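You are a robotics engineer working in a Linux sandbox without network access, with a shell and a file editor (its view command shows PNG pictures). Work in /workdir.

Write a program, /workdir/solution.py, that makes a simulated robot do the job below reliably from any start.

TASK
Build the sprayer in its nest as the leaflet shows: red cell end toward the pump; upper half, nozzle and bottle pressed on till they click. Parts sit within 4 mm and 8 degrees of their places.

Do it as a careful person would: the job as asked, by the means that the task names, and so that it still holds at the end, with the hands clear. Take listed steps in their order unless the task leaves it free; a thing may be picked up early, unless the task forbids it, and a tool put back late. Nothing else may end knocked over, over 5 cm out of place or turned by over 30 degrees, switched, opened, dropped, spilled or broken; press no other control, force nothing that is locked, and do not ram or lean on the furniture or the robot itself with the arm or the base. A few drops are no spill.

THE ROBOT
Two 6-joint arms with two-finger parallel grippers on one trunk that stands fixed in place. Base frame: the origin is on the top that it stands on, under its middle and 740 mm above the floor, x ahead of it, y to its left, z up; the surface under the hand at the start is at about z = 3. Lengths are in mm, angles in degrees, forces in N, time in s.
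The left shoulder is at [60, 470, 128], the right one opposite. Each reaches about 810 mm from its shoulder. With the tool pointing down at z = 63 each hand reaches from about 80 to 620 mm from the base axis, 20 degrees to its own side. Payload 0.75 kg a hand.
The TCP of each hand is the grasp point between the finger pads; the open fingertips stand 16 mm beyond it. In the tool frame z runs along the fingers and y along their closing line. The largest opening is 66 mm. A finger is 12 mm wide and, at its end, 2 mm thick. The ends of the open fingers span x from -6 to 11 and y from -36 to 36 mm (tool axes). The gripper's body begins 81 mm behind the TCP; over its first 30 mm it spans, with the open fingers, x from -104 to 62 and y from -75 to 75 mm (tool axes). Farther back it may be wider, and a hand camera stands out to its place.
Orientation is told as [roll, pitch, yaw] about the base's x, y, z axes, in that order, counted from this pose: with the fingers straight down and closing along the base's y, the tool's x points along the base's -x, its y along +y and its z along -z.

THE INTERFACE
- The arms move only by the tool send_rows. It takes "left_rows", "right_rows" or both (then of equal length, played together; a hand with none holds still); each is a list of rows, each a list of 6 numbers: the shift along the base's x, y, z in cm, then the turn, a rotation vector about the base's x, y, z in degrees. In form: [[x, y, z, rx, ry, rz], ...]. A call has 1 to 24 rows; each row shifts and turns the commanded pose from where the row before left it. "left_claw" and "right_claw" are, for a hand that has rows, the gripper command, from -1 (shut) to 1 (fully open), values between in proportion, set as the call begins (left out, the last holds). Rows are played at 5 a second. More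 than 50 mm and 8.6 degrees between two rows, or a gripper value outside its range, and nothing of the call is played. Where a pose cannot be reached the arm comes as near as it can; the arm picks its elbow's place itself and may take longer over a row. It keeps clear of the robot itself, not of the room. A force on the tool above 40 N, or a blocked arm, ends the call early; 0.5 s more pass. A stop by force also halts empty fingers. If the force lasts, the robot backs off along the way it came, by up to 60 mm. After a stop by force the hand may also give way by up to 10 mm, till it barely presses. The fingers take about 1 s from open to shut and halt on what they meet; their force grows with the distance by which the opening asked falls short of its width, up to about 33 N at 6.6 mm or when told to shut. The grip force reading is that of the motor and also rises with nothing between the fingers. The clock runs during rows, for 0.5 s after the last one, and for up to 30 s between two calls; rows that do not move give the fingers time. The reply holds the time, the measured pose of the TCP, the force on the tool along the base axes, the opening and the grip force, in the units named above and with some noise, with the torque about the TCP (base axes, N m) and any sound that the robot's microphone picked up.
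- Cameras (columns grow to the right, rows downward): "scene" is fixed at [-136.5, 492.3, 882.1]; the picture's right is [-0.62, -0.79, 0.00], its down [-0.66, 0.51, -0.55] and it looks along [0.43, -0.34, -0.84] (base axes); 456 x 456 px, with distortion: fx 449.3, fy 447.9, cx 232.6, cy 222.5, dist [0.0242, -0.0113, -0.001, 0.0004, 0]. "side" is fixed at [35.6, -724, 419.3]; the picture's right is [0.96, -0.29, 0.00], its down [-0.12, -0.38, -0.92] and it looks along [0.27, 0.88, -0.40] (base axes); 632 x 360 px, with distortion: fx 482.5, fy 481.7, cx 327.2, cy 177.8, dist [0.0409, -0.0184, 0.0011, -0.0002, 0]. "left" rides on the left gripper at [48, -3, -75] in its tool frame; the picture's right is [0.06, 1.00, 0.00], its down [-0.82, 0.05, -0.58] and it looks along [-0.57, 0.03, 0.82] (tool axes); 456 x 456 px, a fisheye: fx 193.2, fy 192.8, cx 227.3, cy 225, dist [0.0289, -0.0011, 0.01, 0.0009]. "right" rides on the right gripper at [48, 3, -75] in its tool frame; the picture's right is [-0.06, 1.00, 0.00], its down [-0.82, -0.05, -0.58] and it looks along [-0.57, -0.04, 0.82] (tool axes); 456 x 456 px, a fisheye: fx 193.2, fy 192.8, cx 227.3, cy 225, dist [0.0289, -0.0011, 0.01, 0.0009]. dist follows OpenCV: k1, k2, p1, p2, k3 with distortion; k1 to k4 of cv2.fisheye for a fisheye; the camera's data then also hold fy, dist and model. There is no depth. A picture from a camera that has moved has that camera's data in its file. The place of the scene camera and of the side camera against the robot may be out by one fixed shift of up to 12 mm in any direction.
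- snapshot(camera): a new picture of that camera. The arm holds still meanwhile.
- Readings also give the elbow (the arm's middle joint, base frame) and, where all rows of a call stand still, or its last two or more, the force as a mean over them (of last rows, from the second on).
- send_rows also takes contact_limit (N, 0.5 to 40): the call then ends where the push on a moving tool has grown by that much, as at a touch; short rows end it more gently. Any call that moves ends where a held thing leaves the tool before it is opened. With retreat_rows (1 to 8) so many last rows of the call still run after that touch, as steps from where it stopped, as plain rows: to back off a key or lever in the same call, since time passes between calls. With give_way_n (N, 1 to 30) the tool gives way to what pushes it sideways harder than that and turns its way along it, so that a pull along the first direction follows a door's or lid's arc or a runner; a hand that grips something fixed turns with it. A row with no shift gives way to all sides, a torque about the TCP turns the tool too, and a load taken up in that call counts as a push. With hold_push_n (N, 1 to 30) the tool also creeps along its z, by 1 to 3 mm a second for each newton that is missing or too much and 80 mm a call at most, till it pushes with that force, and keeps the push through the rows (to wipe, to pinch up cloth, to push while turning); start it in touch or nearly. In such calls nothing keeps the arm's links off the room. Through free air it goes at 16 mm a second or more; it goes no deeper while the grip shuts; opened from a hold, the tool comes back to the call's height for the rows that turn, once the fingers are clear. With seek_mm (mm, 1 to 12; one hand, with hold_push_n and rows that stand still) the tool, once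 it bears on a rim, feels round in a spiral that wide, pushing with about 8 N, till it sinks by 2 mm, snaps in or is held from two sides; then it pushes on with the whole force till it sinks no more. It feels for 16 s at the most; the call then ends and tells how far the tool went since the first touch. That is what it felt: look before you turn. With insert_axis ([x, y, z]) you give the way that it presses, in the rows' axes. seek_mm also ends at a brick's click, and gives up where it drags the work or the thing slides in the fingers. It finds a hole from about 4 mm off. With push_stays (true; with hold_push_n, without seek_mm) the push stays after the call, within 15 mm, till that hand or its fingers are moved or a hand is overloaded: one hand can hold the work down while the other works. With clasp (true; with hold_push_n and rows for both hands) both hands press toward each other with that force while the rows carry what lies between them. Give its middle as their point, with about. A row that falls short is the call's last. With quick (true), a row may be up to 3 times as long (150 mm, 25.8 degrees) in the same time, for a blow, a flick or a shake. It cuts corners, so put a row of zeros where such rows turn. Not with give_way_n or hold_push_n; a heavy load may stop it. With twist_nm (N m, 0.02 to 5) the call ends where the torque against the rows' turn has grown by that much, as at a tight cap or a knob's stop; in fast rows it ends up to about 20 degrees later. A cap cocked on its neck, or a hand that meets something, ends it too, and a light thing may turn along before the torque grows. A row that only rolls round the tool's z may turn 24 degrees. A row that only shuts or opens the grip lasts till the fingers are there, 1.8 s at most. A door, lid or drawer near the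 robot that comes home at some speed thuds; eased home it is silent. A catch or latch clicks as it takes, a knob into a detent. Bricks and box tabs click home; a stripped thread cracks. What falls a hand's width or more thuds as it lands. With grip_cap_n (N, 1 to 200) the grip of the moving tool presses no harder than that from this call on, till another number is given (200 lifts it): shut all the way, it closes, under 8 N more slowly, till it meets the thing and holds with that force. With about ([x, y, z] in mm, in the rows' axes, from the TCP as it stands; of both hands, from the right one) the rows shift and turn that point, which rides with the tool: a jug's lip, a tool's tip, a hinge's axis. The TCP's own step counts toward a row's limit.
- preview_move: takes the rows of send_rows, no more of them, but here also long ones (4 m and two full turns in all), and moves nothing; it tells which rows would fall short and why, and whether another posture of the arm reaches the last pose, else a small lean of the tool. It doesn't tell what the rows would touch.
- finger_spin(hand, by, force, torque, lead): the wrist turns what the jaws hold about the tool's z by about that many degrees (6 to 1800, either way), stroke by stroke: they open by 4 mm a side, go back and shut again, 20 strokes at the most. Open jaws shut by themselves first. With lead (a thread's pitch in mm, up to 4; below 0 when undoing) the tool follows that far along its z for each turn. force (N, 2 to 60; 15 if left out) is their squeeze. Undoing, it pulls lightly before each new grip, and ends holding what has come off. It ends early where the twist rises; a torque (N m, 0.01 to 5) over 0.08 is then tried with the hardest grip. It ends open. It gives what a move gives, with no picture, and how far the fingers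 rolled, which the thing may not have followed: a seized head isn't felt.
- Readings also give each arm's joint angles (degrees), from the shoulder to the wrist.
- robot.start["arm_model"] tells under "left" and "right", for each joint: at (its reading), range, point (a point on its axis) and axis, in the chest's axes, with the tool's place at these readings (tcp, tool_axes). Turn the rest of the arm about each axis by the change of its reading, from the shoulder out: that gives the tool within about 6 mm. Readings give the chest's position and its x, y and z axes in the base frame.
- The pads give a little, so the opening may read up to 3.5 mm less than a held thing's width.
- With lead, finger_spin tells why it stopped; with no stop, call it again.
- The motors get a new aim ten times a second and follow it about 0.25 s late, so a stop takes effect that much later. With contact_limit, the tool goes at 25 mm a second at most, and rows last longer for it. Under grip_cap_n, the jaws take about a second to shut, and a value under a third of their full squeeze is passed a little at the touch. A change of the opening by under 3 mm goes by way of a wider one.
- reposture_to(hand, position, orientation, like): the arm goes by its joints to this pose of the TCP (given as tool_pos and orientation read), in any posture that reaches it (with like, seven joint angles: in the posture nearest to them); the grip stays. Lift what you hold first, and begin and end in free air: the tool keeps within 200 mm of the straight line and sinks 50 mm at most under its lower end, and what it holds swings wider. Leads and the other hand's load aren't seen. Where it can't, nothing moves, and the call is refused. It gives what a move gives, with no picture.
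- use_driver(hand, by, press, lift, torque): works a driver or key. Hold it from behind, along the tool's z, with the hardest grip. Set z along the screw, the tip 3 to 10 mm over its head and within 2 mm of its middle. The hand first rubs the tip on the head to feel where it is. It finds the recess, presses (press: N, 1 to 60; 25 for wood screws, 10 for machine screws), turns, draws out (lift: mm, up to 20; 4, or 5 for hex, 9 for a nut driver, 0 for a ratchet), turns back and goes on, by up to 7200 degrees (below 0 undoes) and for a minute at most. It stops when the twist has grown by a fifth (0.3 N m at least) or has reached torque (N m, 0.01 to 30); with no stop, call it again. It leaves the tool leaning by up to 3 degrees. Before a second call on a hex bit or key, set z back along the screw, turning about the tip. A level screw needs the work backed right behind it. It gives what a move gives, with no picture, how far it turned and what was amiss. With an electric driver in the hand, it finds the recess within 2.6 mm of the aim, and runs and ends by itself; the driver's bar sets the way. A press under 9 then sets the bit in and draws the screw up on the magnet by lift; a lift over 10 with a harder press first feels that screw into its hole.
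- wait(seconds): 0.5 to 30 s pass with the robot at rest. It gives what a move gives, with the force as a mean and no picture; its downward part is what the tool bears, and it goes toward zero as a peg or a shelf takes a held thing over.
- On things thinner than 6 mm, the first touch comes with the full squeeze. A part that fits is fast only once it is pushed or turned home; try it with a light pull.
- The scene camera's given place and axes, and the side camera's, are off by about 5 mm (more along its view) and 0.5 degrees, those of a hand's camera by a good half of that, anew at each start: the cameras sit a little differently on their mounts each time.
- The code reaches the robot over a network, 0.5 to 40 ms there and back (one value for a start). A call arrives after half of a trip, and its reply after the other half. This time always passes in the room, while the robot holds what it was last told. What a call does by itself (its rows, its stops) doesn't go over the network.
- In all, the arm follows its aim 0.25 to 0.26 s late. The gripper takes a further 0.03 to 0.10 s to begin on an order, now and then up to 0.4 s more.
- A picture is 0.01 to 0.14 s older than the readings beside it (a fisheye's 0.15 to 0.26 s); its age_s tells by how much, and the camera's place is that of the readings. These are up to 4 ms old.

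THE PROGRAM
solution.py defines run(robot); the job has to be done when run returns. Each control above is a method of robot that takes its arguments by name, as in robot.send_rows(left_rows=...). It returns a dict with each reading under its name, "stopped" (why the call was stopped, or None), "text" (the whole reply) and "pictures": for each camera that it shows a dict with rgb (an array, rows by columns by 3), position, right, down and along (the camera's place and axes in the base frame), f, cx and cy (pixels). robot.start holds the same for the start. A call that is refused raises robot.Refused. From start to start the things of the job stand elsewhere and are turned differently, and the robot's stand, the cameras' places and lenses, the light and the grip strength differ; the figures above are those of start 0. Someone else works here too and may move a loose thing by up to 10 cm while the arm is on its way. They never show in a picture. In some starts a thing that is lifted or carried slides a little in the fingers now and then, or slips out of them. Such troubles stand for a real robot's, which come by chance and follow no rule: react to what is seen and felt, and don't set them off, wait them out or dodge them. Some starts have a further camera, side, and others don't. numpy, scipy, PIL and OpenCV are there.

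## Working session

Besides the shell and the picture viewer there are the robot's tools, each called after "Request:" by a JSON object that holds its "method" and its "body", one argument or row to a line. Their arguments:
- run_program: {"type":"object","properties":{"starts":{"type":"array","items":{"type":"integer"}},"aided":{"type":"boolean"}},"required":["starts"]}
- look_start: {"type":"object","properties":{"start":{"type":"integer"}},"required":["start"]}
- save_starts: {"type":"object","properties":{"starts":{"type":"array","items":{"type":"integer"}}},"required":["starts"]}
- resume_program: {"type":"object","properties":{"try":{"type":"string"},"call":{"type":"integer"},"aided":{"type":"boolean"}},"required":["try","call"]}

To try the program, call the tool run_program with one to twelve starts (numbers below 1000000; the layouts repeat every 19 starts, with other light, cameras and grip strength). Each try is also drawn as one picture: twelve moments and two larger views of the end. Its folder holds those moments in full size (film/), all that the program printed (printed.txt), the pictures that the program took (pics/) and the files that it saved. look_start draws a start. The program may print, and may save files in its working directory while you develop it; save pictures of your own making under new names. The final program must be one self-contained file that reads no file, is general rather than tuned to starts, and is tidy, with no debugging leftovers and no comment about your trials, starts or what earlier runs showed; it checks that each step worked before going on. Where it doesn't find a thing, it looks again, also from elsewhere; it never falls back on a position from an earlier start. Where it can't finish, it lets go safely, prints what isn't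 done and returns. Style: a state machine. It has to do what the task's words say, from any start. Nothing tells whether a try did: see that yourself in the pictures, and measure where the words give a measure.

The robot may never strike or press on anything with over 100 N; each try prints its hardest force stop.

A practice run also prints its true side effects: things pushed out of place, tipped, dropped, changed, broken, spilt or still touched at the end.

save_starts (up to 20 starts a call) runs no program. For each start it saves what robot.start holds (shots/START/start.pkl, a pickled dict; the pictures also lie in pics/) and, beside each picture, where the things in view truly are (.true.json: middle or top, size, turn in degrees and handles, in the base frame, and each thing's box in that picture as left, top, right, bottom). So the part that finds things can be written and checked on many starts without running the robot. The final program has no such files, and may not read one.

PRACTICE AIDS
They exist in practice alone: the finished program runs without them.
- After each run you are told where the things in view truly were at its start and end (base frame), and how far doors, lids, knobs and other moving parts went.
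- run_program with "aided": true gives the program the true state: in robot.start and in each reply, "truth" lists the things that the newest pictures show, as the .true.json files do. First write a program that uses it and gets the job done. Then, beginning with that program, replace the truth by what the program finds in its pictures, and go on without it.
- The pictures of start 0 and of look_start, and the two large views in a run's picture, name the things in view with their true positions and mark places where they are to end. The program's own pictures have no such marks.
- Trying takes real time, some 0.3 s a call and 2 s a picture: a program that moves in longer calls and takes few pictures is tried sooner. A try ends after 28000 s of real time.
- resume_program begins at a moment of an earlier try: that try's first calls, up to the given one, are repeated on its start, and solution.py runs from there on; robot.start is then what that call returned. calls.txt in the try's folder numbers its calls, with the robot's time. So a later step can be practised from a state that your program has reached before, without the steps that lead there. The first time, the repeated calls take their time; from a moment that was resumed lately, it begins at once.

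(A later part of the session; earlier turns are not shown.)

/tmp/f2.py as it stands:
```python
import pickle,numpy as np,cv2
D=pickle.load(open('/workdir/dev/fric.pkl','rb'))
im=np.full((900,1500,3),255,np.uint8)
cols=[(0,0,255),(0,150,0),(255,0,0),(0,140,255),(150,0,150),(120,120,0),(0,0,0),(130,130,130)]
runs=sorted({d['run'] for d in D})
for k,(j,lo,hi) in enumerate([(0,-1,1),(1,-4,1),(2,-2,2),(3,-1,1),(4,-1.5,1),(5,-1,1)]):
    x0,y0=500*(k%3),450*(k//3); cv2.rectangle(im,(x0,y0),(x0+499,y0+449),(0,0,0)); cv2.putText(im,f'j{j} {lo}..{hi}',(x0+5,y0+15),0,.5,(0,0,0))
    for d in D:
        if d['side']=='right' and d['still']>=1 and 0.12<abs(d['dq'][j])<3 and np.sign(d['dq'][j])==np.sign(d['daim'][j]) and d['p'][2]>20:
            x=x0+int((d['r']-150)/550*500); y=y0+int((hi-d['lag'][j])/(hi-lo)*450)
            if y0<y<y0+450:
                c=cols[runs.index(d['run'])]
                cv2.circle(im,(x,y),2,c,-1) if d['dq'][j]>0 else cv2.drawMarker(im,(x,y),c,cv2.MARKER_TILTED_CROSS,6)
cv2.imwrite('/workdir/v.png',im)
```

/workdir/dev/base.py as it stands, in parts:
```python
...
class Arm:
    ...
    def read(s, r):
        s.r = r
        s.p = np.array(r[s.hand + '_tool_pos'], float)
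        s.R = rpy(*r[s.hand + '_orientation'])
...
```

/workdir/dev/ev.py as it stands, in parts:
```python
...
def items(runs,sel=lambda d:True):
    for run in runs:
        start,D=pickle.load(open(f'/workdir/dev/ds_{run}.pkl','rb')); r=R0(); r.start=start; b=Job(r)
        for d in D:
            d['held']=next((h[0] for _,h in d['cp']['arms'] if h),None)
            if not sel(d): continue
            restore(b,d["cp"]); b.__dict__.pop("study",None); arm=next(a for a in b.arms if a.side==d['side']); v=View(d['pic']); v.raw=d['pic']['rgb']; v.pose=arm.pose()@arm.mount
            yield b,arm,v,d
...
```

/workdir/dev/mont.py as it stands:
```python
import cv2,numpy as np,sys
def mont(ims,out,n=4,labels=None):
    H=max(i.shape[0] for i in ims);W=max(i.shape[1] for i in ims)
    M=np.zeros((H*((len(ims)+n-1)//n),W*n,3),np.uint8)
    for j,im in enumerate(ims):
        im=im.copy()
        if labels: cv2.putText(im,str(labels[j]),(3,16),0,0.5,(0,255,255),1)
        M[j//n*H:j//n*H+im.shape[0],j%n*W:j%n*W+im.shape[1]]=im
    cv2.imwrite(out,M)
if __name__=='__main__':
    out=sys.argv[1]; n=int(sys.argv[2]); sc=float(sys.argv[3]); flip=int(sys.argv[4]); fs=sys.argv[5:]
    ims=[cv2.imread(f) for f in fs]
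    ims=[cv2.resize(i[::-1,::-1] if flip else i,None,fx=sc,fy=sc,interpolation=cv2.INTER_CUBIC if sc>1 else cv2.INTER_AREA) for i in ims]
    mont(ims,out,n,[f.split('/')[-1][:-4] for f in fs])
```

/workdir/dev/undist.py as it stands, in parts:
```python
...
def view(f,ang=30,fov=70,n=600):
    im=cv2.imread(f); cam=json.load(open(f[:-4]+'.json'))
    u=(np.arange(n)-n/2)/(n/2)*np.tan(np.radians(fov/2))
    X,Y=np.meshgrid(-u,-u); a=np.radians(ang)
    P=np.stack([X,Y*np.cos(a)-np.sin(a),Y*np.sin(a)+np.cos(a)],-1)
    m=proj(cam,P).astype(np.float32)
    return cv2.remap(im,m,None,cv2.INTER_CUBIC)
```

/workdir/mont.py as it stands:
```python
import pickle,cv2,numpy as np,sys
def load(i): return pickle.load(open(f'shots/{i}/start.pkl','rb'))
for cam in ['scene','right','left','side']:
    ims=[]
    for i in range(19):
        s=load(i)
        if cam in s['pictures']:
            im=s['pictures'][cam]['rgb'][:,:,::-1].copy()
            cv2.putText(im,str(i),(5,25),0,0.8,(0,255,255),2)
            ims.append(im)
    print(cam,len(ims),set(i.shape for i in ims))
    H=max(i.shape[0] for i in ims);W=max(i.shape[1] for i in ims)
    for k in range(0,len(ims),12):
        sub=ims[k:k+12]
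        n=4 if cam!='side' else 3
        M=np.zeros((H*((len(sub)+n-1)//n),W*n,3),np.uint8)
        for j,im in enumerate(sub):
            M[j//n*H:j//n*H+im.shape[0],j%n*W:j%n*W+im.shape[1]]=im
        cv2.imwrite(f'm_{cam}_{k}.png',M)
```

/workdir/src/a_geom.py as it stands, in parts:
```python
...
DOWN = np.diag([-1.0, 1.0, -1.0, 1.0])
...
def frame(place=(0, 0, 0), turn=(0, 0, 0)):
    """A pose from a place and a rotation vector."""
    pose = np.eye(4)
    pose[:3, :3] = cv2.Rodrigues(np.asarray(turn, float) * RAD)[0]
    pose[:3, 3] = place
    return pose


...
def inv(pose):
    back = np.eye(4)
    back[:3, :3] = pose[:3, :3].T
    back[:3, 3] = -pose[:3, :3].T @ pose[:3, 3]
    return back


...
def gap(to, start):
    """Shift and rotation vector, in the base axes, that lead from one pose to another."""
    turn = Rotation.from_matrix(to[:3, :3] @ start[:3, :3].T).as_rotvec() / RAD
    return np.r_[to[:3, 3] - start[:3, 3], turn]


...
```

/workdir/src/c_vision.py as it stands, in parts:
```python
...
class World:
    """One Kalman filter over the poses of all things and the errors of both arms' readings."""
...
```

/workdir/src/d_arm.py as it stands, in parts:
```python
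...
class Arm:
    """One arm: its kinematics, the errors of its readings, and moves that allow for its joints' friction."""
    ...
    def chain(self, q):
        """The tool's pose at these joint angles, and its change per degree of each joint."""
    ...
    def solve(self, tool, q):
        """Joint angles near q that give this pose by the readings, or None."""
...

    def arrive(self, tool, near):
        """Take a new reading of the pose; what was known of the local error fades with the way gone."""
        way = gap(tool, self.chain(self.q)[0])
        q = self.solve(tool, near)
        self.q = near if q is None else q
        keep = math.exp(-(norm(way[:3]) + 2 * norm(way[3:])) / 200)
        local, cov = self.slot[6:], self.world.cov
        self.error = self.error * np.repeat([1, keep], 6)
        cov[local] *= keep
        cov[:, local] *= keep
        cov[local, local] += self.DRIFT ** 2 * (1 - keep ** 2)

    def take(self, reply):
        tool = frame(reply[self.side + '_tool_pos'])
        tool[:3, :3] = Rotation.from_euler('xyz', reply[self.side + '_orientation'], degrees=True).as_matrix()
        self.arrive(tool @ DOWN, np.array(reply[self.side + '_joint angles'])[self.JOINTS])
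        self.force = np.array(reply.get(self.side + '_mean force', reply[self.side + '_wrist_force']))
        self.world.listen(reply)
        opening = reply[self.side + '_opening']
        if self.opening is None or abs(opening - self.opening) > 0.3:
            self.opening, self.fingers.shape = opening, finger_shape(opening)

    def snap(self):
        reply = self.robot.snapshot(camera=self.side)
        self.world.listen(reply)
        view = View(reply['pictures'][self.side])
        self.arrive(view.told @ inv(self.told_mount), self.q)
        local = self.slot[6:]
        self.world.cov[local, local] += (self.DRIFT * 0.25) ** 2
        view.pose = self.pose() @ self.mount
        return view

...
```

View /workdir/v.png

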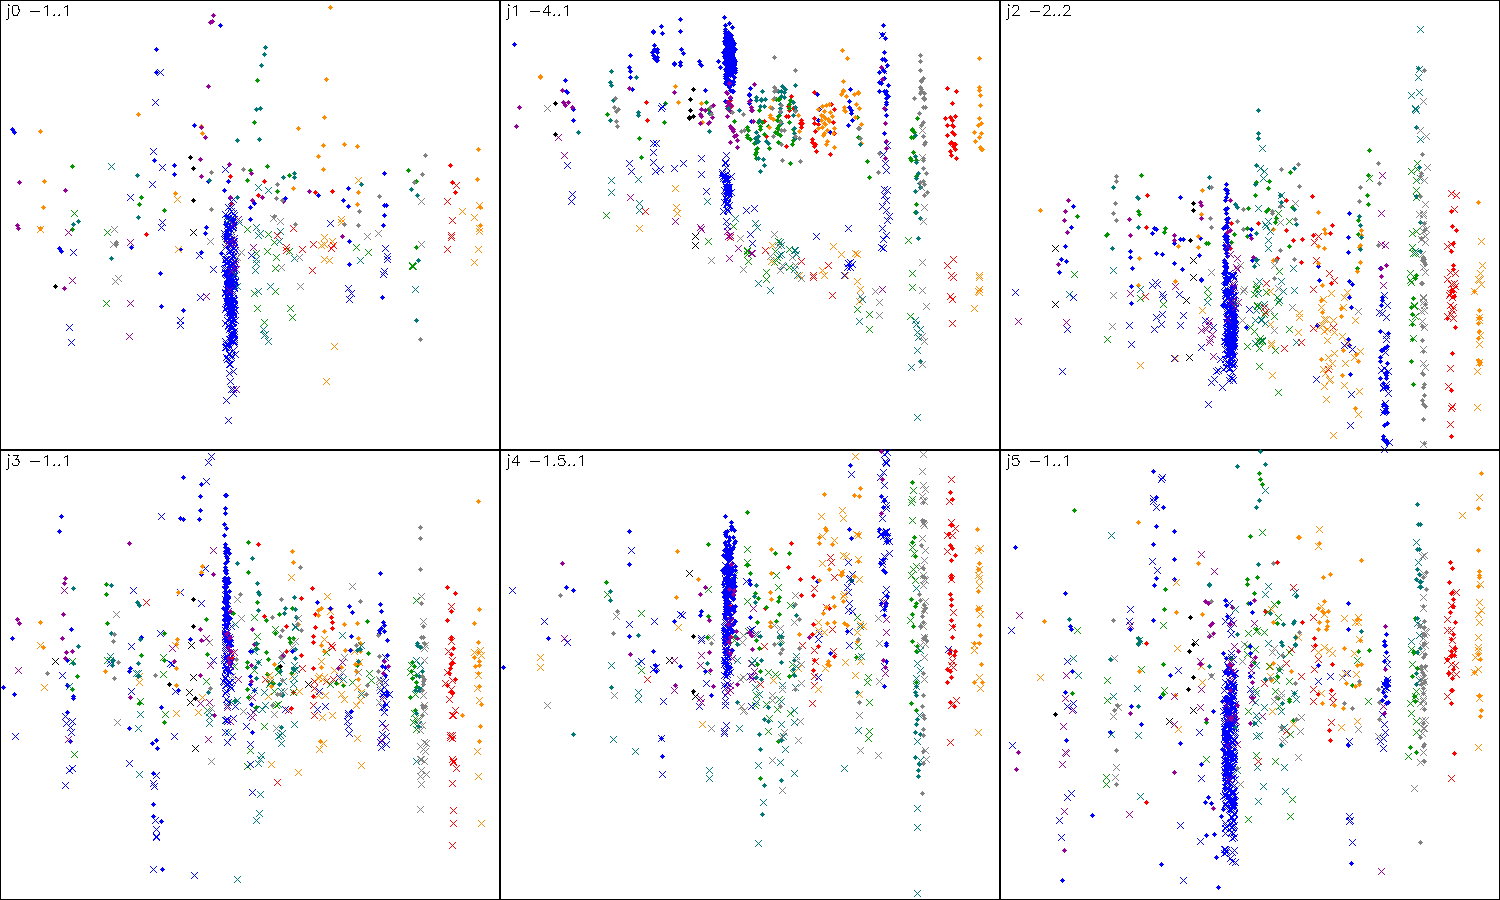

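```bash
cd /workdir; cat > /tmp/f3.py <<'E'
import pickle,numpy as np
np.set_printoptions(precision=2,suppress=True,linewidth=200)
D=pickle.load(open('/workdir/dev/fric.pkl','rb'))
for j in range(6):
    P=[]
    for side in ('left','right'):
        last=None
        for d in D:
            if d['side']!=side: continue
            if abs(d['dq'][j])<0.06: 
                if np.abs(d['dq']).max()>4: last=None
                continue
            ok=d['still']>=1 and np.sign(d['dq'][j])==np.sign(d['daim'][j]) and np.abs(d['dq']).max()<4 and d['p'][2]>15
            if ok and last is not None and last['run']==d['run'] and np.sign(last['dq'][j])!=np.sign(d['dq'][j]) and d['i']-last['i']<5:
                P.append((d['r'],(d['lag'][j]-last['lag'][j])*np.sign(d['dq'][j])/2,int(d['run'][-2:]),side=='right'))
            last=d if ok else None
    P=np.array(P); print('joint',j,len(P))
    for lo in range(150,700,70):
        m=(P[:,0]>=lo)&(P[:,0]<lo+70)
        if m.sum()>2: print('   r',lo+35,m.sum(),np.percentile(P[m,1],[25,50,75]))
    if j in(1,2):
        for s in np.unique(P[:,2]):
            for a in (0,1):
                m=(P[:,2]==s)&(P[:,3]==a)
                if m.sum()>3: print('     start',s,a,m.sum(),np.median(P[m,1]/(P[m,0]/500 if j==1 else 1)).round(2),np.median(P[m,0]).round())
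E
python /tmp/f3.py
```

```text
joint 0 100
   r 255 5 [-0.05 -0.05 -0.04]
   r 325 3 [-0.21 -0.1  -0.02]
   r 395 29 [0.05 0.12 0.2 ]
   r 465 41 [0.03 0.09 0.14]
   r 535 11 [0.06 0.12 0.15]
   r 605 3 [-0.01  0.04  0.07]
   r 675 6 [-0.04 -0.02  0.01]
joint 1 306
   r 255 24 [0.42 0.51 0.56]
   r 325 12 [0.49 0.54 0.58]
   r 395 89 [0.65 0.7  0.77]
   r 465 106 [0.73 0.8  0.88]
   r 535 28 [0.73 0.83 0.91]
   r 605 31 [-0.03  0.55  0.75]
   r 675 14 [0.66 0.88 1.03]
     start 19.0 1 11 0.83 646.0
     start 21.0 0 9 0.8 471.0
     start 21.0 1 24 0.81 454.0
     start 22.0 0 36 0.88 497.0
     start 22.0 1 91 0.87 399.0
     start 24.0 0 14 0.8 456.0
     start 24.0 1 22 0.74 543.0
     start 26.0 0 8 0.81 428.0
     start 26.0 1 13 0.85 400.0
     start 27.0 0 13 0.83 470.0
     start 27.0 1 32 0.88 460.0
     start 28.0 0 7 0.96 223.0
     start 29.0 0 6 0.8 451.0
     start 29.0 1 17 0.64 613.0
joint 2 253
   r 255 3 [0.02 0.07 0.23]
   r 325 3 [-0.03 -0.03  0.07]
   r 395 40 [0.16 0.27 0.37]
   r 465 68 [-0.05  0.18  0.35]
   r 535 36 [-0.11 -0.05  0.27]
   r 605 82 [-0.32 -0.18 -0.09]
   r 675 20 [-0.21 -0.17 -0.06]
     start 19.0 0 4 0.29 507.0
     start 19.0 1 18 -0.07 645.0
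     start 21.0 0 7 -0.08 516.0
     start 21.0 1 18 -0.15 604.0
     start 22.0 0 36 0.19 498.0
     start 22.0 1 74 0.07 401.0
     start 24.0 0 8 0.15 455.0
     start 24.0 1 20 -0.07 537.0
     start 26.0 0 4 -0.03 514.0
     start 26.0 1 8 -0.1 570.0
     start 27.0 0 5 0.37 473.0
     start 27.0 1 9 -0.03 462.0
     start 29.0 1 38 -0.14 616.0
joint 3 404
   r 185 3 [-0.05 -0.04  0.03]
   r 255 15 [0.07 0.14 0.17]
   r 325 20 [-0.05  0.07  0.2 ]
   r 395 107 [0.05 0.13 0.18]
   r 465 121 [0.01 0.1  0.17]
   r 535 64 [0.05 0.11 0.17]
   r 605 46 [-0.04  0.05  0.11]
   r 675 28 [-0.04  0.07  0.16]
joint 4 410
   r 255 15 [0.07 0.2  0.23]
   r 325 13 [-0.05 -0.04  0.05]
   r 395 111 [0.01 0.09 0.16]
   r 465 121 [-0.02  0.1   0.19]
   r 535 50 [-0.1   0.01  0.15]
   r 605 80 [-0.29 -0.2  -0.06]
   r 675 20 [-0.17 -0.06  0.11]
joint 5 401
   r 185 4 [-0.14 -0.07 -0.02]
   r 255 11 [0.06 0.13 0.16]
   r 325 18 [-0.1   0.02  0.16]
   r 395 103 [-0.02  0.09  0.16]
   r 465 135 [-0.05  0.07  0.15]
   r 535 49 [-0.06  0.04  0.1 ]
   r 605 51 [-0.07  0.01  0.08]
   r 675 30 [-0.09  0.03  0.13]
```

```bash
cd /workdir; cat > /tmp/f4.py <<'E'
import sys,pickle,glob
exec(open('/workdir/dev/use.py').read())
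L=pickle.load(open('/workdir/runs/040_start29/log.pkl','rb'))
class R: start=L[0][2]
def dbg(*a): pass
W=World(); a=Arm(R(),'right',W); b=Arm(R(),'left',W)
for i in range(262,300):
    n,kw,r=L[i]
    if n=='send_rows' and 'right_rows' in kw:
        a.take(r); qr=np.array(r['right_joint angles'])[a.JOINTS]
        T=frame(r['right_tool_pos']); T[:3,:3]=Rotation.from_euler('xyz',r['right_orientation'],degrees=True).as_matrix()
        print(i,qr,a.q-qr,gap(T@DOWN,a.chain(qr)[0]),'| idle',r['left_tool_pos'],r['left_orientation'],r['left_joint angles'])
E
python /tmp/f4.py
```

```text
262 [  70.6   59.5   27.2  -22.7   86.4 -110. ] [ 0.05 -0.01  0.13  0.   -0.08  0.02] [-0.57  0.16 -0.63 -0.04  0.02  0.07] | idle [256.1, 368.2, 180.7] [-2.5, -2.3, 3.2] [26.6, -27.9, 0.0, 125.8, 1.0, 78.9, 29.5]
263 [  70.6   59.4   28.1  -22.6   85.6 -110.3] [ 0.05 -0.04  0.03 -0.08 -0.03  0.02] [-0.18  0.19  0.39  0.02 -0.09  0.04] | idle [256.1, 368.2, 180.7] [-2.5, -2.3, 3.2] [26.6, -27.9, 0.0, 125.8, 1.0, 78.9, 29.5]
264 [  70.6   59.4   28.2  -22.6   85.  -110.2] [ 0.04  0.02 -0.07 -0.01  0.05  0.02] [-0.31  0.19  0.21  0.01 -0.02  0.  ] | idle [256.1, 368.2, 180.7] [-2.5, -2.3, 3.2] [26.6, -27.9, 0.0, 125.8, 1.0, 78.9, 29.5]
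265 [  70.6   59.8   27.6  -22.6   86.  -110.2] [ 0.05 -0.05  0.1  -0.07 -0.14 -0.01] [-0.19  0.37  0.1   0.04 -0.09  0.11] | idle [256.1, 368.3, 180.7] [-2.5, -2.3, 3.2] [26.6, -27.9, 0.0, 125.8, 1.0, 78.9, 29.5]
266 [  70.6   59.7   28.5  -22.6   85.  -109.9] [ 0.03  0.06 -0.08 -0.02 -0.   -0.05] [-0.19  0.29 -0.19 -0.01 -0.02  0.08] | idle [256.1, 368.2, 180.7] [-2.5, -2.3, 3.2] [26.6, -27.9, 0.0, 125.8, 1.0, 78.9, 29.5]
267 [  70.6   59.9   27.4  -22.7   86.6 -110.1] [ 0.04 -0.27  0.51  0.06 -0.3   0.09] [-0.61  0.12  0.03  0.09  0.04  0.07] | idle [256.1, 368.2, 180.7] [-2.5, -2.3, 3.2] [26.6, -27.9, 0.0, 125.8, 1.0, 78.9, 29.5]
268 [  70.6   59.1   29.3  -22.6   84.9 -110. ] [ 0.05 -0.16  0.25 -0.05 -0.12  0.09] [-0.34  0.04  0.48  0.04 -0.06  0.01] | idle [256.1, 368.2, 180.7] [-2.5, -2.3, 3.2] [26.6, -27.9, 0.0, 125.8, 1.0, 78.9, 29.5]
269 [  70.6   59.    29.3  -22.6   84.9 -110. ] [ 0.04 -0.04  0.16 -0.05 -0.07  0.06] [-0.28 -0.08 -0.39 -0.05 -0.03  0.01] | idle [256.1, 368.2, 180.7] [-2.5, -2.3, 3.2] [26.6, -27.9, 0.0, 125.8, 1.0, 78.9, 29.5]
270 [  70.6   59.1   28.6  -22.6   85.4 -110.2] [ 0.02 -0.07  0.21  0.01 -0.13  0.01] [-0.22 -0.   -0.37 -0.01  0.01  0.06] | idle [256.1, 368.3, 180.7] [-2.5, -2.3, 3.2] [26.6, -27.9, 0.0, 125.8, 1.0, 78.9, 29.5]
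271 [  70.6   59.    28.8  -22.6   85.2 -109.9] [ 0.04 -0.09  0.3  -0.06 -0.19  0.08] [-0.27 -0.01 -0.59 -0.02 -0.05  0.03] | idle [256.1, 368.3, 180.7] [-2.5, -2.3, 3.2] [26.6, -27.9, 0.0, 125.8, 1.0, 78.9, 29.5]
272 [  70.6   58.9   30.2  -22.6   84.2 -109.6] [ 0.06 -0.1   0.22 -0.06 -0.15  0.08] [-0.42  0.2  -0.05  0.03 -0.06  0.04] | idle [256.1, 368.3, 180.7] [-2.5, -2.3, 3.2] [26.6, -27.9, 0.0, 125.8, 1.0, 78.9, 29.5]
273 [  70.6   59.    29.4  -22.4   84.9 -109.9] [ 0.03 -0.14  0.28 -0.04 -0.17  0.06] [-0.17 -0.01  0.04  0.02 -0.05  0.03] | idle [256.1, 368.3, 180.7] [-2.5, -2.3, 3.2] [26.6, -27.9, 0.0, 125.8, 1.0, 78.9, 29.5]
274 [  70.6   58.9   30.1  -22.5   84.3 -109.8] [ 0.01 -0.    0.04  0.03 -0.02 -0.04] [-0.22  0.02 -0.24 -0.03  0.04  0.06] | idle [256.1, 368.3, 180.7] [-2.5, -2.3, 3.2] [26.6, -27.9, 0.0, 125.8, 1.0, 78.9, 29.5]
275 [  70.6   59.8   28.6  -22.6   85.1 -110. ] [ 0.02 -0.03  0.12  0.05 -0.02 -0.03] [-0.44 -0.07 -0.42 -0.06  0.07  0.06] | idle [256.1, 368.3, 180.7] [-2.5, -2.3, 3.2] [26.6, -27.9, 0.0, 125.8, 1.0, 78.9, 29.5]
276 [  70.6   59.7   29.   -22.7   84.8 -109.8] [ 0.02  0.07 -0.16  0.06  0.12  0.01] [-0.39  0.18  0.02  0.01  0.06 -0.03] | idle [256.1, 368.3, 180.7] [-2.5, -2.3, 3.2] [26.6, -27.9, 0.0, 125.8, 1.0, 78.9, 29.5]
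277 [  70.6   60.4   27.7  -22.7   85.6 -110.1] [ 0.03 -0.07  0.02  0.02 -0.02  0.01] [-0.36  0.27  0.58  0.07 -0.    0.03] | idle [256.1, 368.3, 180.7] [-2.5, -2.3, 3.2] [26.6, -27.9, 0.0, 125.8, 1.0, 78.9, 29.5]
278 [  70.7   59.9   28.7  -22.9   85.  -109.8] [-0.   -0.03  0.01  0.04 -0.04 -0.01] [-0.04  0.16  0.27  0.07  0.02  0.02] | idle [256.1, 368.3, 180.7] [-2.5, -2.3, 3.2] [26.6, -27.9, 0.0, 125.8, 1.0, 78.9, 29.5]
280 [  70.8   59.7   27.6  -23.1   86.4 -110.1] [ 0.02 -0.01  0.03 -0.   -0.07  0.04] [-0.19  0.27  0.01  0.06 -0.02  0.02] | idle [256.1, 368.2, 180.7] [-2.5, -2.3, 3.2] [26.6, -27.9, 0.0, 125.8, 1.0, 78.9, 29.5]
282 [  70.8   59.5   27.4  -23.2   85.6 -110.5] [ 0.04 -0.04  0.07  0.08 -0.01  0.05] [-0.69  0.17 -0.11  0.02  0.08  0.01] | idle [256.1, 368.3, 180.7] [-2.5, -2.3, 3.2] [26.6, -27.9, 0.0, 125.8, 1.0, 78.9, 29.5]
283 [  70.9   59.3   28.5  -23.4   85.  -110.1] [-0.01  0.04 -0.11  0.05  0.12  0.02] [-0.06 -0.14  0.05 -0.02  0.06 -0.08] | idle [256.1, 368.3, 180.7] [-2.5, -2.3, 3.2] [26.6, -27.9, 0.0, 125.8, 1.0, 78.9, 29.5]
284 [  70.9   59.2   29.2  -23.4   84.7 -109.8] [ 0.01  0.24 -0.52 -0.04  0.26 -0.1 ] [ 0.18  0.34  0.32 -0.01 -0.04 -0.01] | idle [256.1, 368.3, 180.7] [-2.5, -2.3, 3.2] [26.6, -27.9, 0.0, 125.8, 1.0, 78.9, 29.5]
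285 [  70.9   59.2   29.3  -23.4   84.4 -109.7] [-0.   -0.14  0.26 -0.06 -0.18  0.09] [ 0.18 -0.07  0.17  0.06 -0.07 -0.01] | idle [256.1, 368.3, 180.7] [-2.5, -2.3, 3.2] [26.6, -27.9, 0.0, 125.8, 1.0, 78.9, 29.5]
286 [  70.9   59.3   29.   -23.5   84.8 -109.8] [ 0.01 -0.04  0.06 -0.05 -0.01  0.09] [ 0.03 -0.08  0.16  0.01 -0.05 -0.06] | idle [256.1, 368.3, 180.7] [-2.5, -2.3, 3.2] [26.6, -27.9, 0.0, 125.8, 1.0, 78.9, 29.5]
287 [  70.9   59.2   29.3  -23.5   84.5 -109.6] [-0.02 -0.08  0.16  0.01 -0.16 -0.04] [ 0.18  0.07 -0.03  0.04 -0.01  0.08] | idle [256.1, 368.3, 180.7] [-2.5, -2.3, 3.2] [26.6, -27.9, 0.0, 125.8, 1.0, 78.9, 29.5]
288 [  70.9   59.5   29.4  -23.6   84.7 -109.7] [ 0.06  0.21 -0.37  0.07  0.18  0.01] [-0.69  0.59 -0.33  0.02  0.07 -0.02] | idle [256.1, 368.3, 180.7] [-2.5, -2.3, 3.2] [26.6, -27.9, 0.0, 125.8, 1.0, 78.9, 29.5]
289 [  70.9   59.5   29.6  -23.7   84.3 -109.5] [ 0.04 -0.08  0.16  0.04 -0.09 -0.02] [-0.49  0.15 -0.09  0.01  0.03  0.09] | idle [256.1, 368.3, 180.7] [-2.5, -2.3, 3.2] [26.6, -27.9, 0.0, 125.8, 1.0, 78.9, 29.5]
290 [  71.    59.9   28.9  -23.8   84.8 -109.7] [-0.01 -0.12  0.2  -0.01 -0.17  0.04] [ 0.14  0.11  0.28  0.09 -0.04  0.03] | idle [256.1, 368.3, 180.7] [-2.5, -2.3, 3.2] [26.6, -27.9, 0.0, 125.8, 1.0, 78.9, 29.5]
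292 [  70.8   60.1   27.2  -23.2   86.4 -110.6] [ 0.09  0.09 -0.02 -0.1   0.07 -0.01] [-0.61  0.03 -0.71 -0.16 -0.05  0.06] | idle [256.1, 368.2, 180.7] [-2.5, -2.3, 3.2] [26.6, -27.9, 0.0, 125.8, 1.0, 78.9, 29.5]
294 [  70.7   60.2   26.6  -23.2   86.6 -110.9] [ 0.04  0.01 -0.02 -0.07  0.06  0.02] [-0.2  -0.06  0.07 -0.06 -0.05 -0.01] | idle [256.1, 368.3, 180.7] [-2.5, -2.3, 3.2] [26.6, -27.9, 0.0, 125.8, 1.0, 78.9, 29.5]
295 [  70.7   60.2   25.7  -22.5   86.7 -110.9] [ 0.04  0.02  0.04 -0.03 -0.    0.02] [-0.34  0.04 -0.41 -0.06 -0.01  0.03] | idle [256.1, 368.3, 180.7] [-2.5, -2.3, 3.2] [26.6, -27.9, 0.0, 125.8, 1.0, 78.9, 29.5]
296 [  70.7   60.3   25.8  -22.8   87.3 -110.7] [ 0.05 -0.02  0.05  0.   -0.06 -0.01] [-0.47  0.34 -0.04  0.02 -0.01  0.08] | idle [256.1, 368.2, 180.7] [-2.5, -2.3, 3.2] [26.6, -27.9, 0.0, 125.8, 1.0, 78.9, 29.5]
297 [  70.7   60.4   25.2  -22.9   86.7 -110.5] [ 0.01  0.18 -0.43 -0.02  0.23 -0.07] [ 0.07  0.19  0.47  0.   -0.02 -0.02] | idle [256.1, 368.3, 180.7] [-2.5, -2.3, 3.2] [26.6, -27.9, 0.0, 125.8, 1.0, 78.9, 29.5]
298 [  70.7   60.9   25.4  -22.7   87.3 -111.3] [ 0.03  0.04 -0.21  0.01  0.14  0.01] [-0.31  0.22  0.66  0.05  0.   -0.04] | idle [256.1, 368.3, 180.7] [-2.5, -2.3, 3.2] [26.6, -27.9, 0.0, 125.8, 1.0, 78.9, 29.5]
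299 [  70.7   61.1   24.6  -22.8   87.3 -110.8] [ 0.03 -0.   -0.07 -0.04 -0.02 -0.02] [-0.08  0.32  0.48  0.06 -0.07  0.05] | idle [256.1, 368.3, 180.7] [-2.5, -2.3, 3.2] [26.6, -27.9, 0.0, 125.8, 1.0, 78.9, 29.5]
```

```bash
cd /workdir; python - <<'E'
import pickle
L=pickle.load(open('/workdir/runs/040_start29/log.pkl','rb'))
n,kw,r=L[291]; print(n,list(r)); print(r['text']); print({k:v for k,v in r['pictures']['right'].items() if k!='rgb'})
print(L[0][2]['arm_model']['right']); print(L[0][2]['chest position'])
E
```

```text
snapshot ['stopped', 'text', 'taken', 'truth', 'pictures']
taken
{'position': array([346.6,  82.4, 140.2]), 'right': array([-0.0362, -0.9992,  0.0119]), 'down': array([-0.9823,  0.0378,  0.1833]), 'along': array([-0.1836, -0.0051, -0.983 ]), 'f': 193.2, 'cx': 227.3, 'cy': 225.0, 'fy': 192.8, 'dist': array([ 0.0289, -0.0011,  0.01  ,  0.0009]), 'model': 'fisheye', 'age_s': 0.23}
{'at': [40.33, 5.39, 0.0, 85.39, -0.15, 90.08, 40.06], 'range': [[-175.0, 175.0], [-104.0, 70.0], [0.0, 0.0], [2.0, 178.0], [-175.0, 175.0], [-105.0, 126.0], [-175.0, 175.0]], 'point': [[60.0, -470.0, -48.0], [60.0, -470.0, 0.0], [60.0, -470.0, 0.0], [126.7, -413.4, 293.1], [279.2, -284.0, 290.4], [355.4, -219.3, 289.0], [354.4, -220.5, 184.3]], 'axis': [[0.0, 0.0, 1.0], [-0.6471, 0.7624, 0.0], [0.0, 0.0, 0.0], [-0.6471, 0.7624, 0.0], [0.7623, 0.6471, -0.0137], [-0.6472, 0.7624, -0.0026], [-0.0099, -0.0118, -0.9999]], 'slides': [False, False, False, False, False, False, False], 'tcp': [353.5, -221.6, 89.3], 'tool_axes': [[-1.0, -0.0038, 0.0091], [-0.0039, 0.9999, -0.0118], [-0.0091, -0.0118, -0.9999]]}
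[-0.0, -0.0, 127.9]
```

```bash
cd /workdir; python - <<'E'
p='src/d_arm.py'; s=open(p).read()
a=s.index("    def arrive(self, tool, near):"); b=s.index("        keep = math.exp")
s=s[:a]+'''    def arrive(self, q):
        """Take a new reading of the posture; what was known of the local error fades with the way gone."""
        way, self.q = gap(self.chain(q)[0], self.chain(self.q)[0]), q
'''+s[b:]
s=s.replace("""        self.arrive(tool @ DOWN, np.array(reply[self.side + '_joint angles'])[self.JOINTS])
""","""        q = np.array(reply[self.side + '_joint angles'])[self.JOINTS]
        rough, slope = self.chain(q)
        self.arrive(q + np.linalg.solve(slope.T @ slope + 1.5 * np.eye(6), slope.T @ gap(tool @ DOWN, rough)))
""")
s=s.replace("""    def take(self, reply):
""","""    def take(self, reply):
        \"\"\"Take in a reply; the readings of the joints and of the tool's pose make up for each other's rounding.\"\"\"
""")
s=s.replace("""        self.arrive(view.told @ inv(self.told_mount), self.q)
""","""        q = self.solve(view.told @ inv(self.told_mount), self.q)
        self.arrive(self.q if q is None else q)
""")
open(p,'w').write(s)
E
python dev/fric.py 040_start19 040_start21 040_start22 040_start24 040_start26 040_start27 040_start28 040_start29; python /tmp/f3.py | grep -v start; python /tmp/f2.py
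```

```text
3584
joint 0 90
   r 255 3 [-0.1  -0.04 -0.04]
   r 395 27 [0.05 0.16 0.22]
   r 465 40 [0.04 0.11 0.14]
   r 535 9 [0.08 0.13 0.15]
   r 605 3 [-0.01  0.05  0.06]
   r 675 4 [-0.04  0.01  0.04]
joint 1 283
   r 255 24 [0.43 0.5  0.57]
   r 325 12 [0.49 0.55 0.59]
   r 395 88 [0.66 0.71 0.78]
   r 465 103 [0.73 0.8  0.88]
   r 535 20 [0.81 0.84 0.93]
   r 605 23 [0.63 0.71 0.83]
   r 675 11 [0.89 0.97 1.02]
joint 2 207
   r 395 34 [0.2  0.28 0.39]
   r 465 52 [0.15 0.28 0.42]
   r 535 36 [-0.1  -0.03  0.3 ]
   r 605 65 [-0.29 -0.17 -0.06]
   r 675 17 [-0.25 -0.18 -0.04]
joint 3 370
   r 255 14 [0.03 0.11 0.16]
   r 325 17 [-0.04  0.11  0.2 ]
   r 395 99 [0.07 0.13 0.19]
   r 465 113 [0.04 0.12 0.19]
   r 535 62 [0.07 0.11 0.17]
   r 605 39 [-0.03  0.08  0.15]
   r 675 24 [0.   0.07 0.16]
joint 4 378
   r 255 17 [0.11 0.19 0.23]
   r 325 9 [-0.05 -0.04  0.08]
   r 395 107 [0.02 0.09 0.16]
   r 465 108 [0.01 0.13 0.21]
   r 535 56 [-0.09 -0.03  0.15]
   r 605 64 [-0.3  -0.19 -0.08]
   r 675 17 [-0.21 -0.06  0.12]
joint 5 403
   r 255 13 [-0.04  0.11  0.15]
   r 325 15 [-0.06  0.06  0.19]
   r 395 99 [-0.03  0.09  0.17]
   r 465 140 [-0.04  0.07  0.15]
   r 535 53 [-0.04  0.03  0.12]
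   r 605 52 [-0.06  0.01  0.09]
   r 675 29 [-0.09  0.04  0.13]
```

```bash
cd /workdir; python - <<'E'
import pickle,numpy as np
np.set_printoptions(precision=2,suppress=True,linewidth=200)
D=pickle.load(open('/workdir/dev/fric.pkl','rb'))
for d in D:
    if d['run']=='040_start29' and 262<=d['i']<300: print(d['i'],d['still'],'daim',d['daim'],'dq',d['dq'],'lag',d['lag'],'F',d['F'])
E
```

```text
262 1 daim [-0.   -1.88  0.35  0.14  0.   -0.  ] dq [ 0.02  0.21 -1.47  0.02  1.23 -0.  ] lag [-0.03 -2.83  0.93  0.06 -0.81  0.17] F [-1.9 -3.8 -3.6]
263 1 daim [ 0.    1.99  0.   -0.   -0.17 -0.42] dq [-0.02 -0.17  0.86  0.06 -0.8  -0.3 ] lag [-0.01 -0.66  0.06  0.01 -0.18  0.05] F [1.2 4.  1.3]
264 1 daim [-0.   -0.    0.   -0.   -0.45  0.47] dq [ 0.    0.01  0.1   0.03 -0.59  0.12] lag [-0.02 -0.67 -0.04 -0.02 -0.04  0.4 ] F [1.  5.  1.3]
265 1 daim [ 0.   -0.    0.   -0.    0.42  0.05] dq [ 0.    0.42 -0.61 -0.02  0.95 -0.03] lag [-0.02 -1.1   0.57  0.   -0.56  0.48] F [-0.5 -1.5  1.1]
266 1 daim [ 0.   -0.   -0.63 -0.   -0.    0.  ] dq [-0.01 -0.08  0.91  0.02 -0.99  0.3 ] lag [-0.01 -1.02 -0.96 -0.02  0.43  0.18] F [1.6 4.7 0.4]
267 1 daim [-0.   -2.13  1.67  0.    0.   -0.  ] dq [ 0.02  0.15 -1.07 -0.06  1.67 -0.18] lag [-0.03 -3.31  1.77  0.04 -1.24  0.36] F [-0.4 -1.2 -3.6]
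268 1 daim [-0.    0.17 -0.    0.   -0.36 -0.  ] dq [-0.01 -0.83  1.89  0.05 -1.69  0.11] lag [-0.02 -2.31 -0.12 -0.01  0.09  0.25] F [ 5.9 17.4  0. ]
269 1 daim [ 0.   -0.   -0.12 -0.   -0.    0.  ] dq [-0.01 -0.03  0.02  0.   -0.02 -0.  ] lag [-0.01 -2.28 -0.26 -0.01  0.11  0.25] F [ 5.  14.6 -1.3]
270 1 daim [-0.    0.   -0.25  0.    0.   -0.  ] dq [-0.01  0.1  -0.71  0.02  0.48 -0.22] lag [-0.   -2.38  0.2  -0.03 -0.37  0.47] F [-1.1 -3.7 -3.6]
271 2 daim [ 0.    1.19  0.   -0.   -0.    0.  ] dq [ 0.01 -0.08  0.21 -0.02 -0.2   0.31] lag [-0.01 -1.11 -0.01 -0.01 -0.17  0.16] F [2.4 7.6 1.5]
272 2 daim [ 0.    0.27  0.   -0.   -0.    0.  ] dq [ 0.02 -0.14  1.38  0.   -1.    0.3 ] lag [-0.03 -0.7  -1.38 -0.01  0.83 -0.14] F [2.9 8.7 1.2]
273 2 daim [-0.    0.27 -0.    0.    0.   -0.  ] dq [-0.03  0.09 -0.79  0.2   0.72 -0.31] lag [-0.   -0.52 -0.59 -0.21  0.12  0.16] F [-3.1 -7.9  0.1]
274 2 daim [ 0.    0.27  0.   -0.   -0.    0.  ] dq [-0.   -0.08  0.7  -0.08 -0.61  0.08] lag [-0.   -0.17 -1.29 -0.13  0.73  0.08] F [0.4 5.1 2.2]
275 2 daim [-0.    0.27 -0.    0.    0.   -0.  ] dq [ 0.01  0.9  -1.48 -0.09  0.83 -0.2 ] lag [-0.01 -0.8   0.18 -0.04 -0.1   0.28] F [ -3.2 -10.5  -0.1]
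276 2 daim [-0.    0.27 -0.    0.    0.   -0.  ] dq [-0.   -0.12  0.36 -0.09 -0.32  0.23] lag [-0.01 -0.41 -0.18  0.05  0.22  0.04] F [2.5 9.5 7. ]
277 2 daim [-0.    0.27 -0.    0.    0.   -0.  ] dq [ 0.01  0.66 -1.31 -0.02  0.8  -0.31] lag [-0.02 -0.8   1.13  0.07 -0.58  0.36] F [ -3.3 -11.4   4. ]
278 2 daim [ 0.    0.27 -0.   -0.    0.   -0.  ] dq [ 0.07 -0.47  1.   -0.2  -0.62  0.3 ] lag [-0.09 -0.06  0.13  0.26  0.05  0.06] F [ 1.6  9.2 11.4]
280 2 daim [ 0.43 -2.88 -1.45 -0.7   1.37 -0.58] dq [ 0.12 -0.17 -1.1  -0.21  1.38 -0.29] lag [ 0.23 -2.76 -0.21 -0.23  0.04 -0.23] F [ 1.3  1.7 -3.2]
282 1 daim [-0.    0.   -0.   -0.28 -1.48 -0.  ] dq [ 0.03 -0.21 -0.17 -0.06 -0.74 -0.39] lag [ 0.2  -2.55 -0.04 -0.45 -0.7   0.16] F [ 0.   0.6 -3.3]
283 1 daim [-0.    0.    0.97  0.    0.    0.42] dq [ 0.04 -0.21  1.1  -0.22 -0.59  0.4 ] lag [ 0.15 -2.34 -0.17 -0.22 -0.11  0.17] F [ 5.5 17.3 -1.2]
284 2 daim [ 0.    1.17  0.   -0.   -0.    0.  ] dq [ 0.01 -0.08  0.64 -0.04 -0.39  0.27] lag [ 0.15 -1.09 -0.81 -0.18  0.27 -0.1 ] F [ 0.   1.6 -0.7]
285 2 daim [-0.    0.27 -0.    0.    0.   -0.  ] dq [-0.01 -0.01  0.15  0.   -0.25  0.11] lag [ 0.16 -0.8  -0.96 -0.18  0.52 -0.21] F [3.  7.1 1.6]
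286 2 daim [-0.    0.27 -0.    0.    0.   -0.  ] dq [ 0.01  0.1  -0.3  -0.09  0.42 -0.08] lag [ 0.15 -0.63 -0.66 -0.09  0.1  -0.13] F [ -3.9 -12.8  -0.9]
287 2 daim [-0.    0.27 -0.    0.    0.   -0.  ] dq [-0.01 -0.08  0.29  0.01 -0.35  0.15] lag [ 0.16 -0.28 -0.95 -0.1   0.46 -0.28] F [2.  4.5 1.7]
288 2 daim [ 0.    0.27  0.   -0.   -0.    0.  ] dq [ 0.08  0.33  0.08 -0.05  0.19 -0.04] lag [ 0.08 -0.35 -1.03 -0.05  0.27 -0.24] F [ -3.8 -13.2  -1.1]
289 2 daim [-0.    0.27 -0.    0.    0.   -0.  ] dq [-0.02 -0.04  0.24 -0.13 -0.35  0.15] lag [ 0.11 -0.03 -1.27  0.08  0.61 -0.39] F [2.2 6.3 5.9]
290 2 daim [-0.    0.27 -0.    0.    0.   -0.  ] dq [ 0.05  0.39 -0.73 -0.12  0.47 -0.19] lag [ 0.06 -0.15 -0.55  0.2   0.15 -0.2 ] F [0.6 4.4 5.1]
292 2 daim [-0.25 -1.06 -1.8   0.51  1.65 -0.82] dq [-0.13  0.26 -1.64  0.58  1.65 -0.91] lag [-0.07 -1.48 -0.7   0.14  0.15 -0.11] F [-2.3 -5.9 -3.1]
294 1 daim [ 0.   -0.    0.01 -0.44 -0.    0.  ] dq [-0.14  0.04 -0.62  0.    0.21 -0.29] lag [ 0.07 -1.52 -0.07 -0.3  -0.07  0.17] F [-1.7 -2.1 -0.9]
295 1 daim [-0.    0.   -0.62  0.85  0.    0.25] dq [ 0.01  0.04 -0.89  0.72  0.07 -0.  ] lag [ 0.06 -1.56  0.2  -0.17 -0.14  0.43] F [1.6 4.8 1.2]
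296 1 daim [-0.    0.    0.8  -0.45  0.    0.07] dq [ 0.02  0.08  0.07 -0.29  0.57  0.19] lag [ 0.05 -1.64  0.93 -0.34 -0.71  0.31] F [ -3.9 -11.3  -1.1]
297 1 daim [-0.    0.77 -1.44  0.    0.   -0.  ] dq [-0.05  0.07 -0.62 -0.12 -0.6   0.21] lag [ 0.09 -0.94  0.11 -0.22 -0.11  0.1 ] F [1.6 4.8 1.3]
298 1 daim [-0.    0.    1.28  0.42  0.   -0.36] dq [ 0.03  0.47  0.21  0.22  0.64 -0.78] lag [ 0.07 -1.41  1.18 -0.02 -0.75  0.52] F [0.9 4.8 2.7]
299 1 daim [ 0.   -0.   -1.24 -0.44 -0.    0.39] dq [-0.01  0.23 -0.81 -0.13 -0.05  0.47] lag [ 0.07 -1.64  0.75 -0.33 -0.7   0.45] F [-2.7 -8.9 -1.5]
```

```bash
cd /workdir; for s in 24 19; do echo == $s; awk '/STATE choose muzzle plate/{f=1} /STATE inspect|STATE give_up/{f=0} f' runs/040_start$s/dbg.txt | cut -c1-150 | head -42; done
```

```text
== 24
STATE choose muzzle plate call 261
STATE fetch switch panel call 261
   plan switch panel 5.7 right (0, 0, 6.5) 5 lean 38
   look 264 r nest 0.85/0.44 lower half 0.49/0.53 switch panel 0.90/0.98
   look 266 r nest 0.86/0.33 lower half 0.39/0.57 switch panel 0.91/1.00
   settle 2 [ 0.3 -0.1  1.2  0.7 -0.3  0.1]
   settle 0 [-0.7  0.8 -0.3 -0.2  0.1  0.1]
   gripped switch panel 53.7 [-0.5  1.4 -0.3 -0.2  0.1  0.1]
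   look 273 r nest 0.76/0.34 lower half 0.50/0.39 switch panel 1.00/0.77
STATE slot switch panel call 273
   look 275 r nest 1.00/0.18 lower half 0.88/0.37 switch panel 0.98/0.88
   look 278 r nest 0.84/0.09 lower half 0.87/0.30 switch panel 0.79/0.88
   settle 5 [ 0.2 -0.5 -1.3 -0.7 -0.5 -0.3]
   touch 5.1 F 1.1 5.33 lag 1.8
   look 290 r nest 0.91/0.10 lower half 0.86/0.30 switch panel 0.86/0.89
   settle 4 [0.5 0.1 1.6 0.9 0.  0.2]
   touch 3.5 F 0.4 6.11 lag 1.5
   look 300 r nest 0.84/0.09 lower half 0.83/0.28 switch panel 0.79/0.86
   felt 1.90
   offset switch panel [-0.5  2.8  2.8  0.1 -0.2 -0.2] T [394, 128, 30] -1 90 [13, 47]
   look 302 r nest 0.95/0.11 lower half 0.78/0.29 switch panel 0.79/0.89
   settle 4 [ 0.2 -0.1  0.7  0.6 -0.5 -0.4]
   touch 3.9 F -2.7 7.33 lag 1.3
   look 313 r nest 0.83/0.09 lower half 0.78/0.27 switch panel 0.77/0.86
   felt 1.64
   offset switch panel [-0.3  1.8  2.7  0.1  0.1  0.3] T [394, 127, 30] 0 90 [13, 47]
   look 315 r nest 0.92/0.10 lower half 0.85/0.28 switch panel 0.82/0.88
   settle 6 [ 0.3 -0.5  0.1  0.1 -0.7 -0.5]
   touch 5.0 F -0.2 6.82 lag 1.5
   look 327 r nest 0.86/0.08 lower half 0.84/0.29 switch panel 0.77/0.86
   felt 1.85
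   offset switch panel [-0.4 -0.1  2.6  0.3  0.6  0.9] T [394, 124, 30] 0 90 [13, 47]
   look 329 r nest 0.88/0.10 lower half 0.89/0.29 switch panel 0.77/0.88
   settle 7 [-0.7 -0.2 -0.4  0.3  0.   0.1]
   touch 5.5 F -2.9 5.96 lag 1.7
   look 345 r nest 0.89/0.08 lower half 0.78/0.28 switch panel 0.77/0.86
   felt 1.89
   offset switch panel [-0.4  1.9  2.6  0.4 -0.2  0.1] T [394, 127, 30] -1 91 [13, 47]
   look 347 r nest 0.94/0.10 lower half 0.88/0.29 switch panel 0.84/0.88
   settle 4 [ 0.6  0.3  0.5  0.5 -0.3 -0.2]
   touch 6.1 F 0.4 6.09 lag 1.6
   look 358 r nest 0.83/0.08 lower half 0.81/0.28 switch panel 0.93/0.42
== 19
STATE choose muzzle plate call 227
STATE fetch switch panel call 227
   plan switch panel 4.7 right (0, 0, 6.5) 5 lean 30
   look 229 r nest 0.93/0.54 lower half 0.45/0.26 switch panel 0.82/1.00
   widened switch panel (0.6607142857142857, 1.0)
   look 231 r nest 0.94/0.46 lower half 0.36/0.24 switch panel 0.86/1.00
   settle 1 [-0.4  0.   1.3 -0.   0.4  0.1]
   settle 0 [-0.3  0.   0.2 -0.   0.1  0.1]
   gripped switch panel 53.7 [-0.7 -1.  -0.8  0.1 -0.1 -0.1]
   look 237 r nest 0.95/0.47 lower half 0.40/0.32 switch panel 0.90/0.86
STATE slot switch panel call 237
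   look 239 r nest 0.97/0.23 lower half 0.91/0.30 switch panel 0.81/0.86
   look 242 r nest 1.00/0.22 lower half 0.85/0.40 switch panel 0.86/0.89
   settle 2 [ 0.  -0.1 -1.9  0.2  0.4  0.1]
   touch -0.1 F 5.5 8.7 lag 1.7
   look 248 r nest 0.98/0.23 lower half 0.88/0.26 switch panel 0.81/0.86
   settle 3 [ 0.4 -0.4 -0.9  0.9  0.   0.2]
   touch 11.5 F 0.6 6.45 lag 1.3
   look 260 r nest 0.95/0.22 lower half 0.91/0.22 switch panel 0.68/0.50
   felt -6.30
   offset switch panel [-0.   3.9  0.5 -1.  -0.2 -0.1] T [342, 125, 29] 0 78 [12, 47]
   look 262 r nest 0.97/0.23 lower half 0.86/0.28 switch panel 0.58/0.86
   settle 0 [-0.1 -0.1  0.6  0.1 -0.3 -0.1]
   touch 2.3 F -0.8 8.14 lag 1.7
   look 269 r nest 1.00/0.23 lower half 0.85/0.25 switch panel 0.54/0.86
   felt 1.66
   offset switch panel [-0.3  1.   8.4  1.   0.2  0.1] T [342, 121, 38] 0 76 [20, 55]
   look 271 r nest 0.98/0.23 lower half 0.83/0.37 switch panel 0.60/0.86
   settle 8 [ 0.1 -0.1  1.9  0.9 -0.1 -0.2]
   touch 0.7 F 1.1 4.34 lag 1.7
   look 284 r nest 1.00/0.23 lower half 0.89/0.28 switch panel 0.58/0.86
   felt 1.76
   offset switch panel [-0.2  0.3  8.5 -0.  -0.2 -0.1] T [342, 119, 38] 0 72 [21, 55]
   look 286 r nest 0.97/0.23 lower half 0.79/0.38 switch panel 0.51/0.85
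   settle 3 [-0.4 -0.2 -1.2 -0.1 -0.1 -0.1]
   touch 3.4 F -2.0 2.53 lag 1.7
   look 296 r nest 1.00/0.24 lower half 0.84/0.32 switch panel 0.53/0.85
   felt 2.16
   offset switch panel [-0.1 -1.   9.   0.5 -0.   0.3] T [342, 117, 39] 0 72 [21, 56]
   look 298 r nest 0.98/0.24 lower half 0.79/0.35 switch panel 0.53/0.85
   settle 9 [-0.9 -0.  -0.1  0.8  0.3 -0.3]
   touch 2.9 F 1.0 6.12 lag 1.4
```

```bash
cd /workdir; grep -v guess runs/040_start28/dbg.txt | cut -c1-150 | sed -n '1,75p'
```

```text
STATE take_bearings nest call 0
   orient right 0.44 0.93 0.19 [138.93  14.91]
   orient left 0.5 0.98 0.39 [133.45  20.01]
STATE choose nest call 4
STATE find lower half call 4
   look 7 l nest 0.67/0.90
STATE choose lower half call 7
STATE find cell call 7
   look 9 l nest 0.87/0.58
STATE choose cell call 9
STATE move_aside cell call 9
   plan cell 1.2 left (-9, 0, 0) 9 lean 0
   plan cell 7.3 left (0, 0, 0) 9 lean 10
   plan cell 1.2 left (-9, 0, 0) 9 lean 0
   plan cell 1.2 left (-9, 0, 0) 9 lean 0
   look 11 l nest 0.90/0.38 cell 1.00/1.00
   look 13 l nest 0.99/0.27 cell 0.95/1.00
   settle 2 [ 0.1 -0.4  1.2 -0.5 -1.2 -0.1]
   settle 4 [-0.4  2.5 -0.7  0.9  0.9 -0.1]
   gripped cell 13.1 [ 0.1 -5.  -2.2  0.9  0.6 -0.2]
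   look 25 l nest 1.00/0.28 cell 0.88/0.68
STATE park cell call 25
   look 28 l nest 0.81/0.15 cell 0.90/0.68
   settle 0 [ 0.7 -0.8 -1.2 -0.3 -0.3  0.5]
   touch 7.3 F 2.7 7.06 lag 1.4
STATE choose cell call 38
STATE move_aside pump call 38
   plan pump 0.2 right (0, 0, 0) 9 lean 4
   look 42 r nest 0.88/0.35 pump 0.90/1.00
   look 44 r nest 0.91/0.10 pump 0.87/1.00
   settle 2 [-0.2 -0.4  0.4 -0.5 -0.2 -0.3]
   settle 1 [ 0.9  0.5  0.8  0.7 -0.2 -0. ]
   gripped pump 23.1 [-1.3  0.1 -0.5 -0.6 -0.7 -0. ]
   look 52 r nest 0.79/0.24 pump 0.76/0.76
STATE park pump call 52
   look 56 r nest 0.91/0.07 pump 0.72/0.76
   settle 0 [ 0.1 -0.8 -1.3 -0.3 -0.   0.1]
   touch 7.4 F 2.1 5.16 lag 1.1
STATE choose pump call 65
STATE fetch lower half call 65
   plan lower half 3.0 left (-84, 13.7, -6.5) 10 lean 2
   look 70 l nest 1.00/0.07 lower half 0.78/0.61
   look 72 l lower half 0.80/0.60
   settle 2 [-0.3  0.4 -3.6  0.4 -0.1 -0.1]
   settle 3 [ 0.5  0.1 -1.   0.4 -0.  -0.3]
   gripped lower half 14.0 [-0.2  0.   1.5 -0.6 -0.3  0.4]
   look 82 l nest 1.00/0.12 lower half 0.33/0.44
SETBACK the lower half does not lie in the fingers as it should
STATE recover lower half call 82
STATE lay lower half call 84
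   look 86 l nest 0.50/0.13 lower half 0.30/0.41
SETBACK the lower half does not lie in the fingers as it should
STATE recover lower half call 86
STATE lay lower half call 88
   look 90 l nest 0.44/0.13 lower half 0.36/0.43
SETBACK the lower half does not lie in the fingers as it should
STATE recover lower half call 90
STATE park lower half call 92
   look 95 l lower half 0.26/0.43
   settle 1 [-0.9 -0.  -2.5  0.3  0.5 -0.1]
   touch 1.3 F 14.7 19.28 lag 1.5
STATE choose lower half call 104
STATE find cell call 104
   look 106 l nest 0.92/0.58
STATE choose cell call 106
STATE find pump call 106
   look 110 r nest 0.60/0.40
STATE choose pump call 110
STATE fetch lower half call 110
   plan lower half 0.1 left (-66, 74.29599999999999, -6.5) 9 lean 2
   look 114 l lower half 0.40/0.66
SETBACK the lower half is not where it was
STATE recover lower half call 114
STATE choose lower half call 116
STATE find lower half call 116
```

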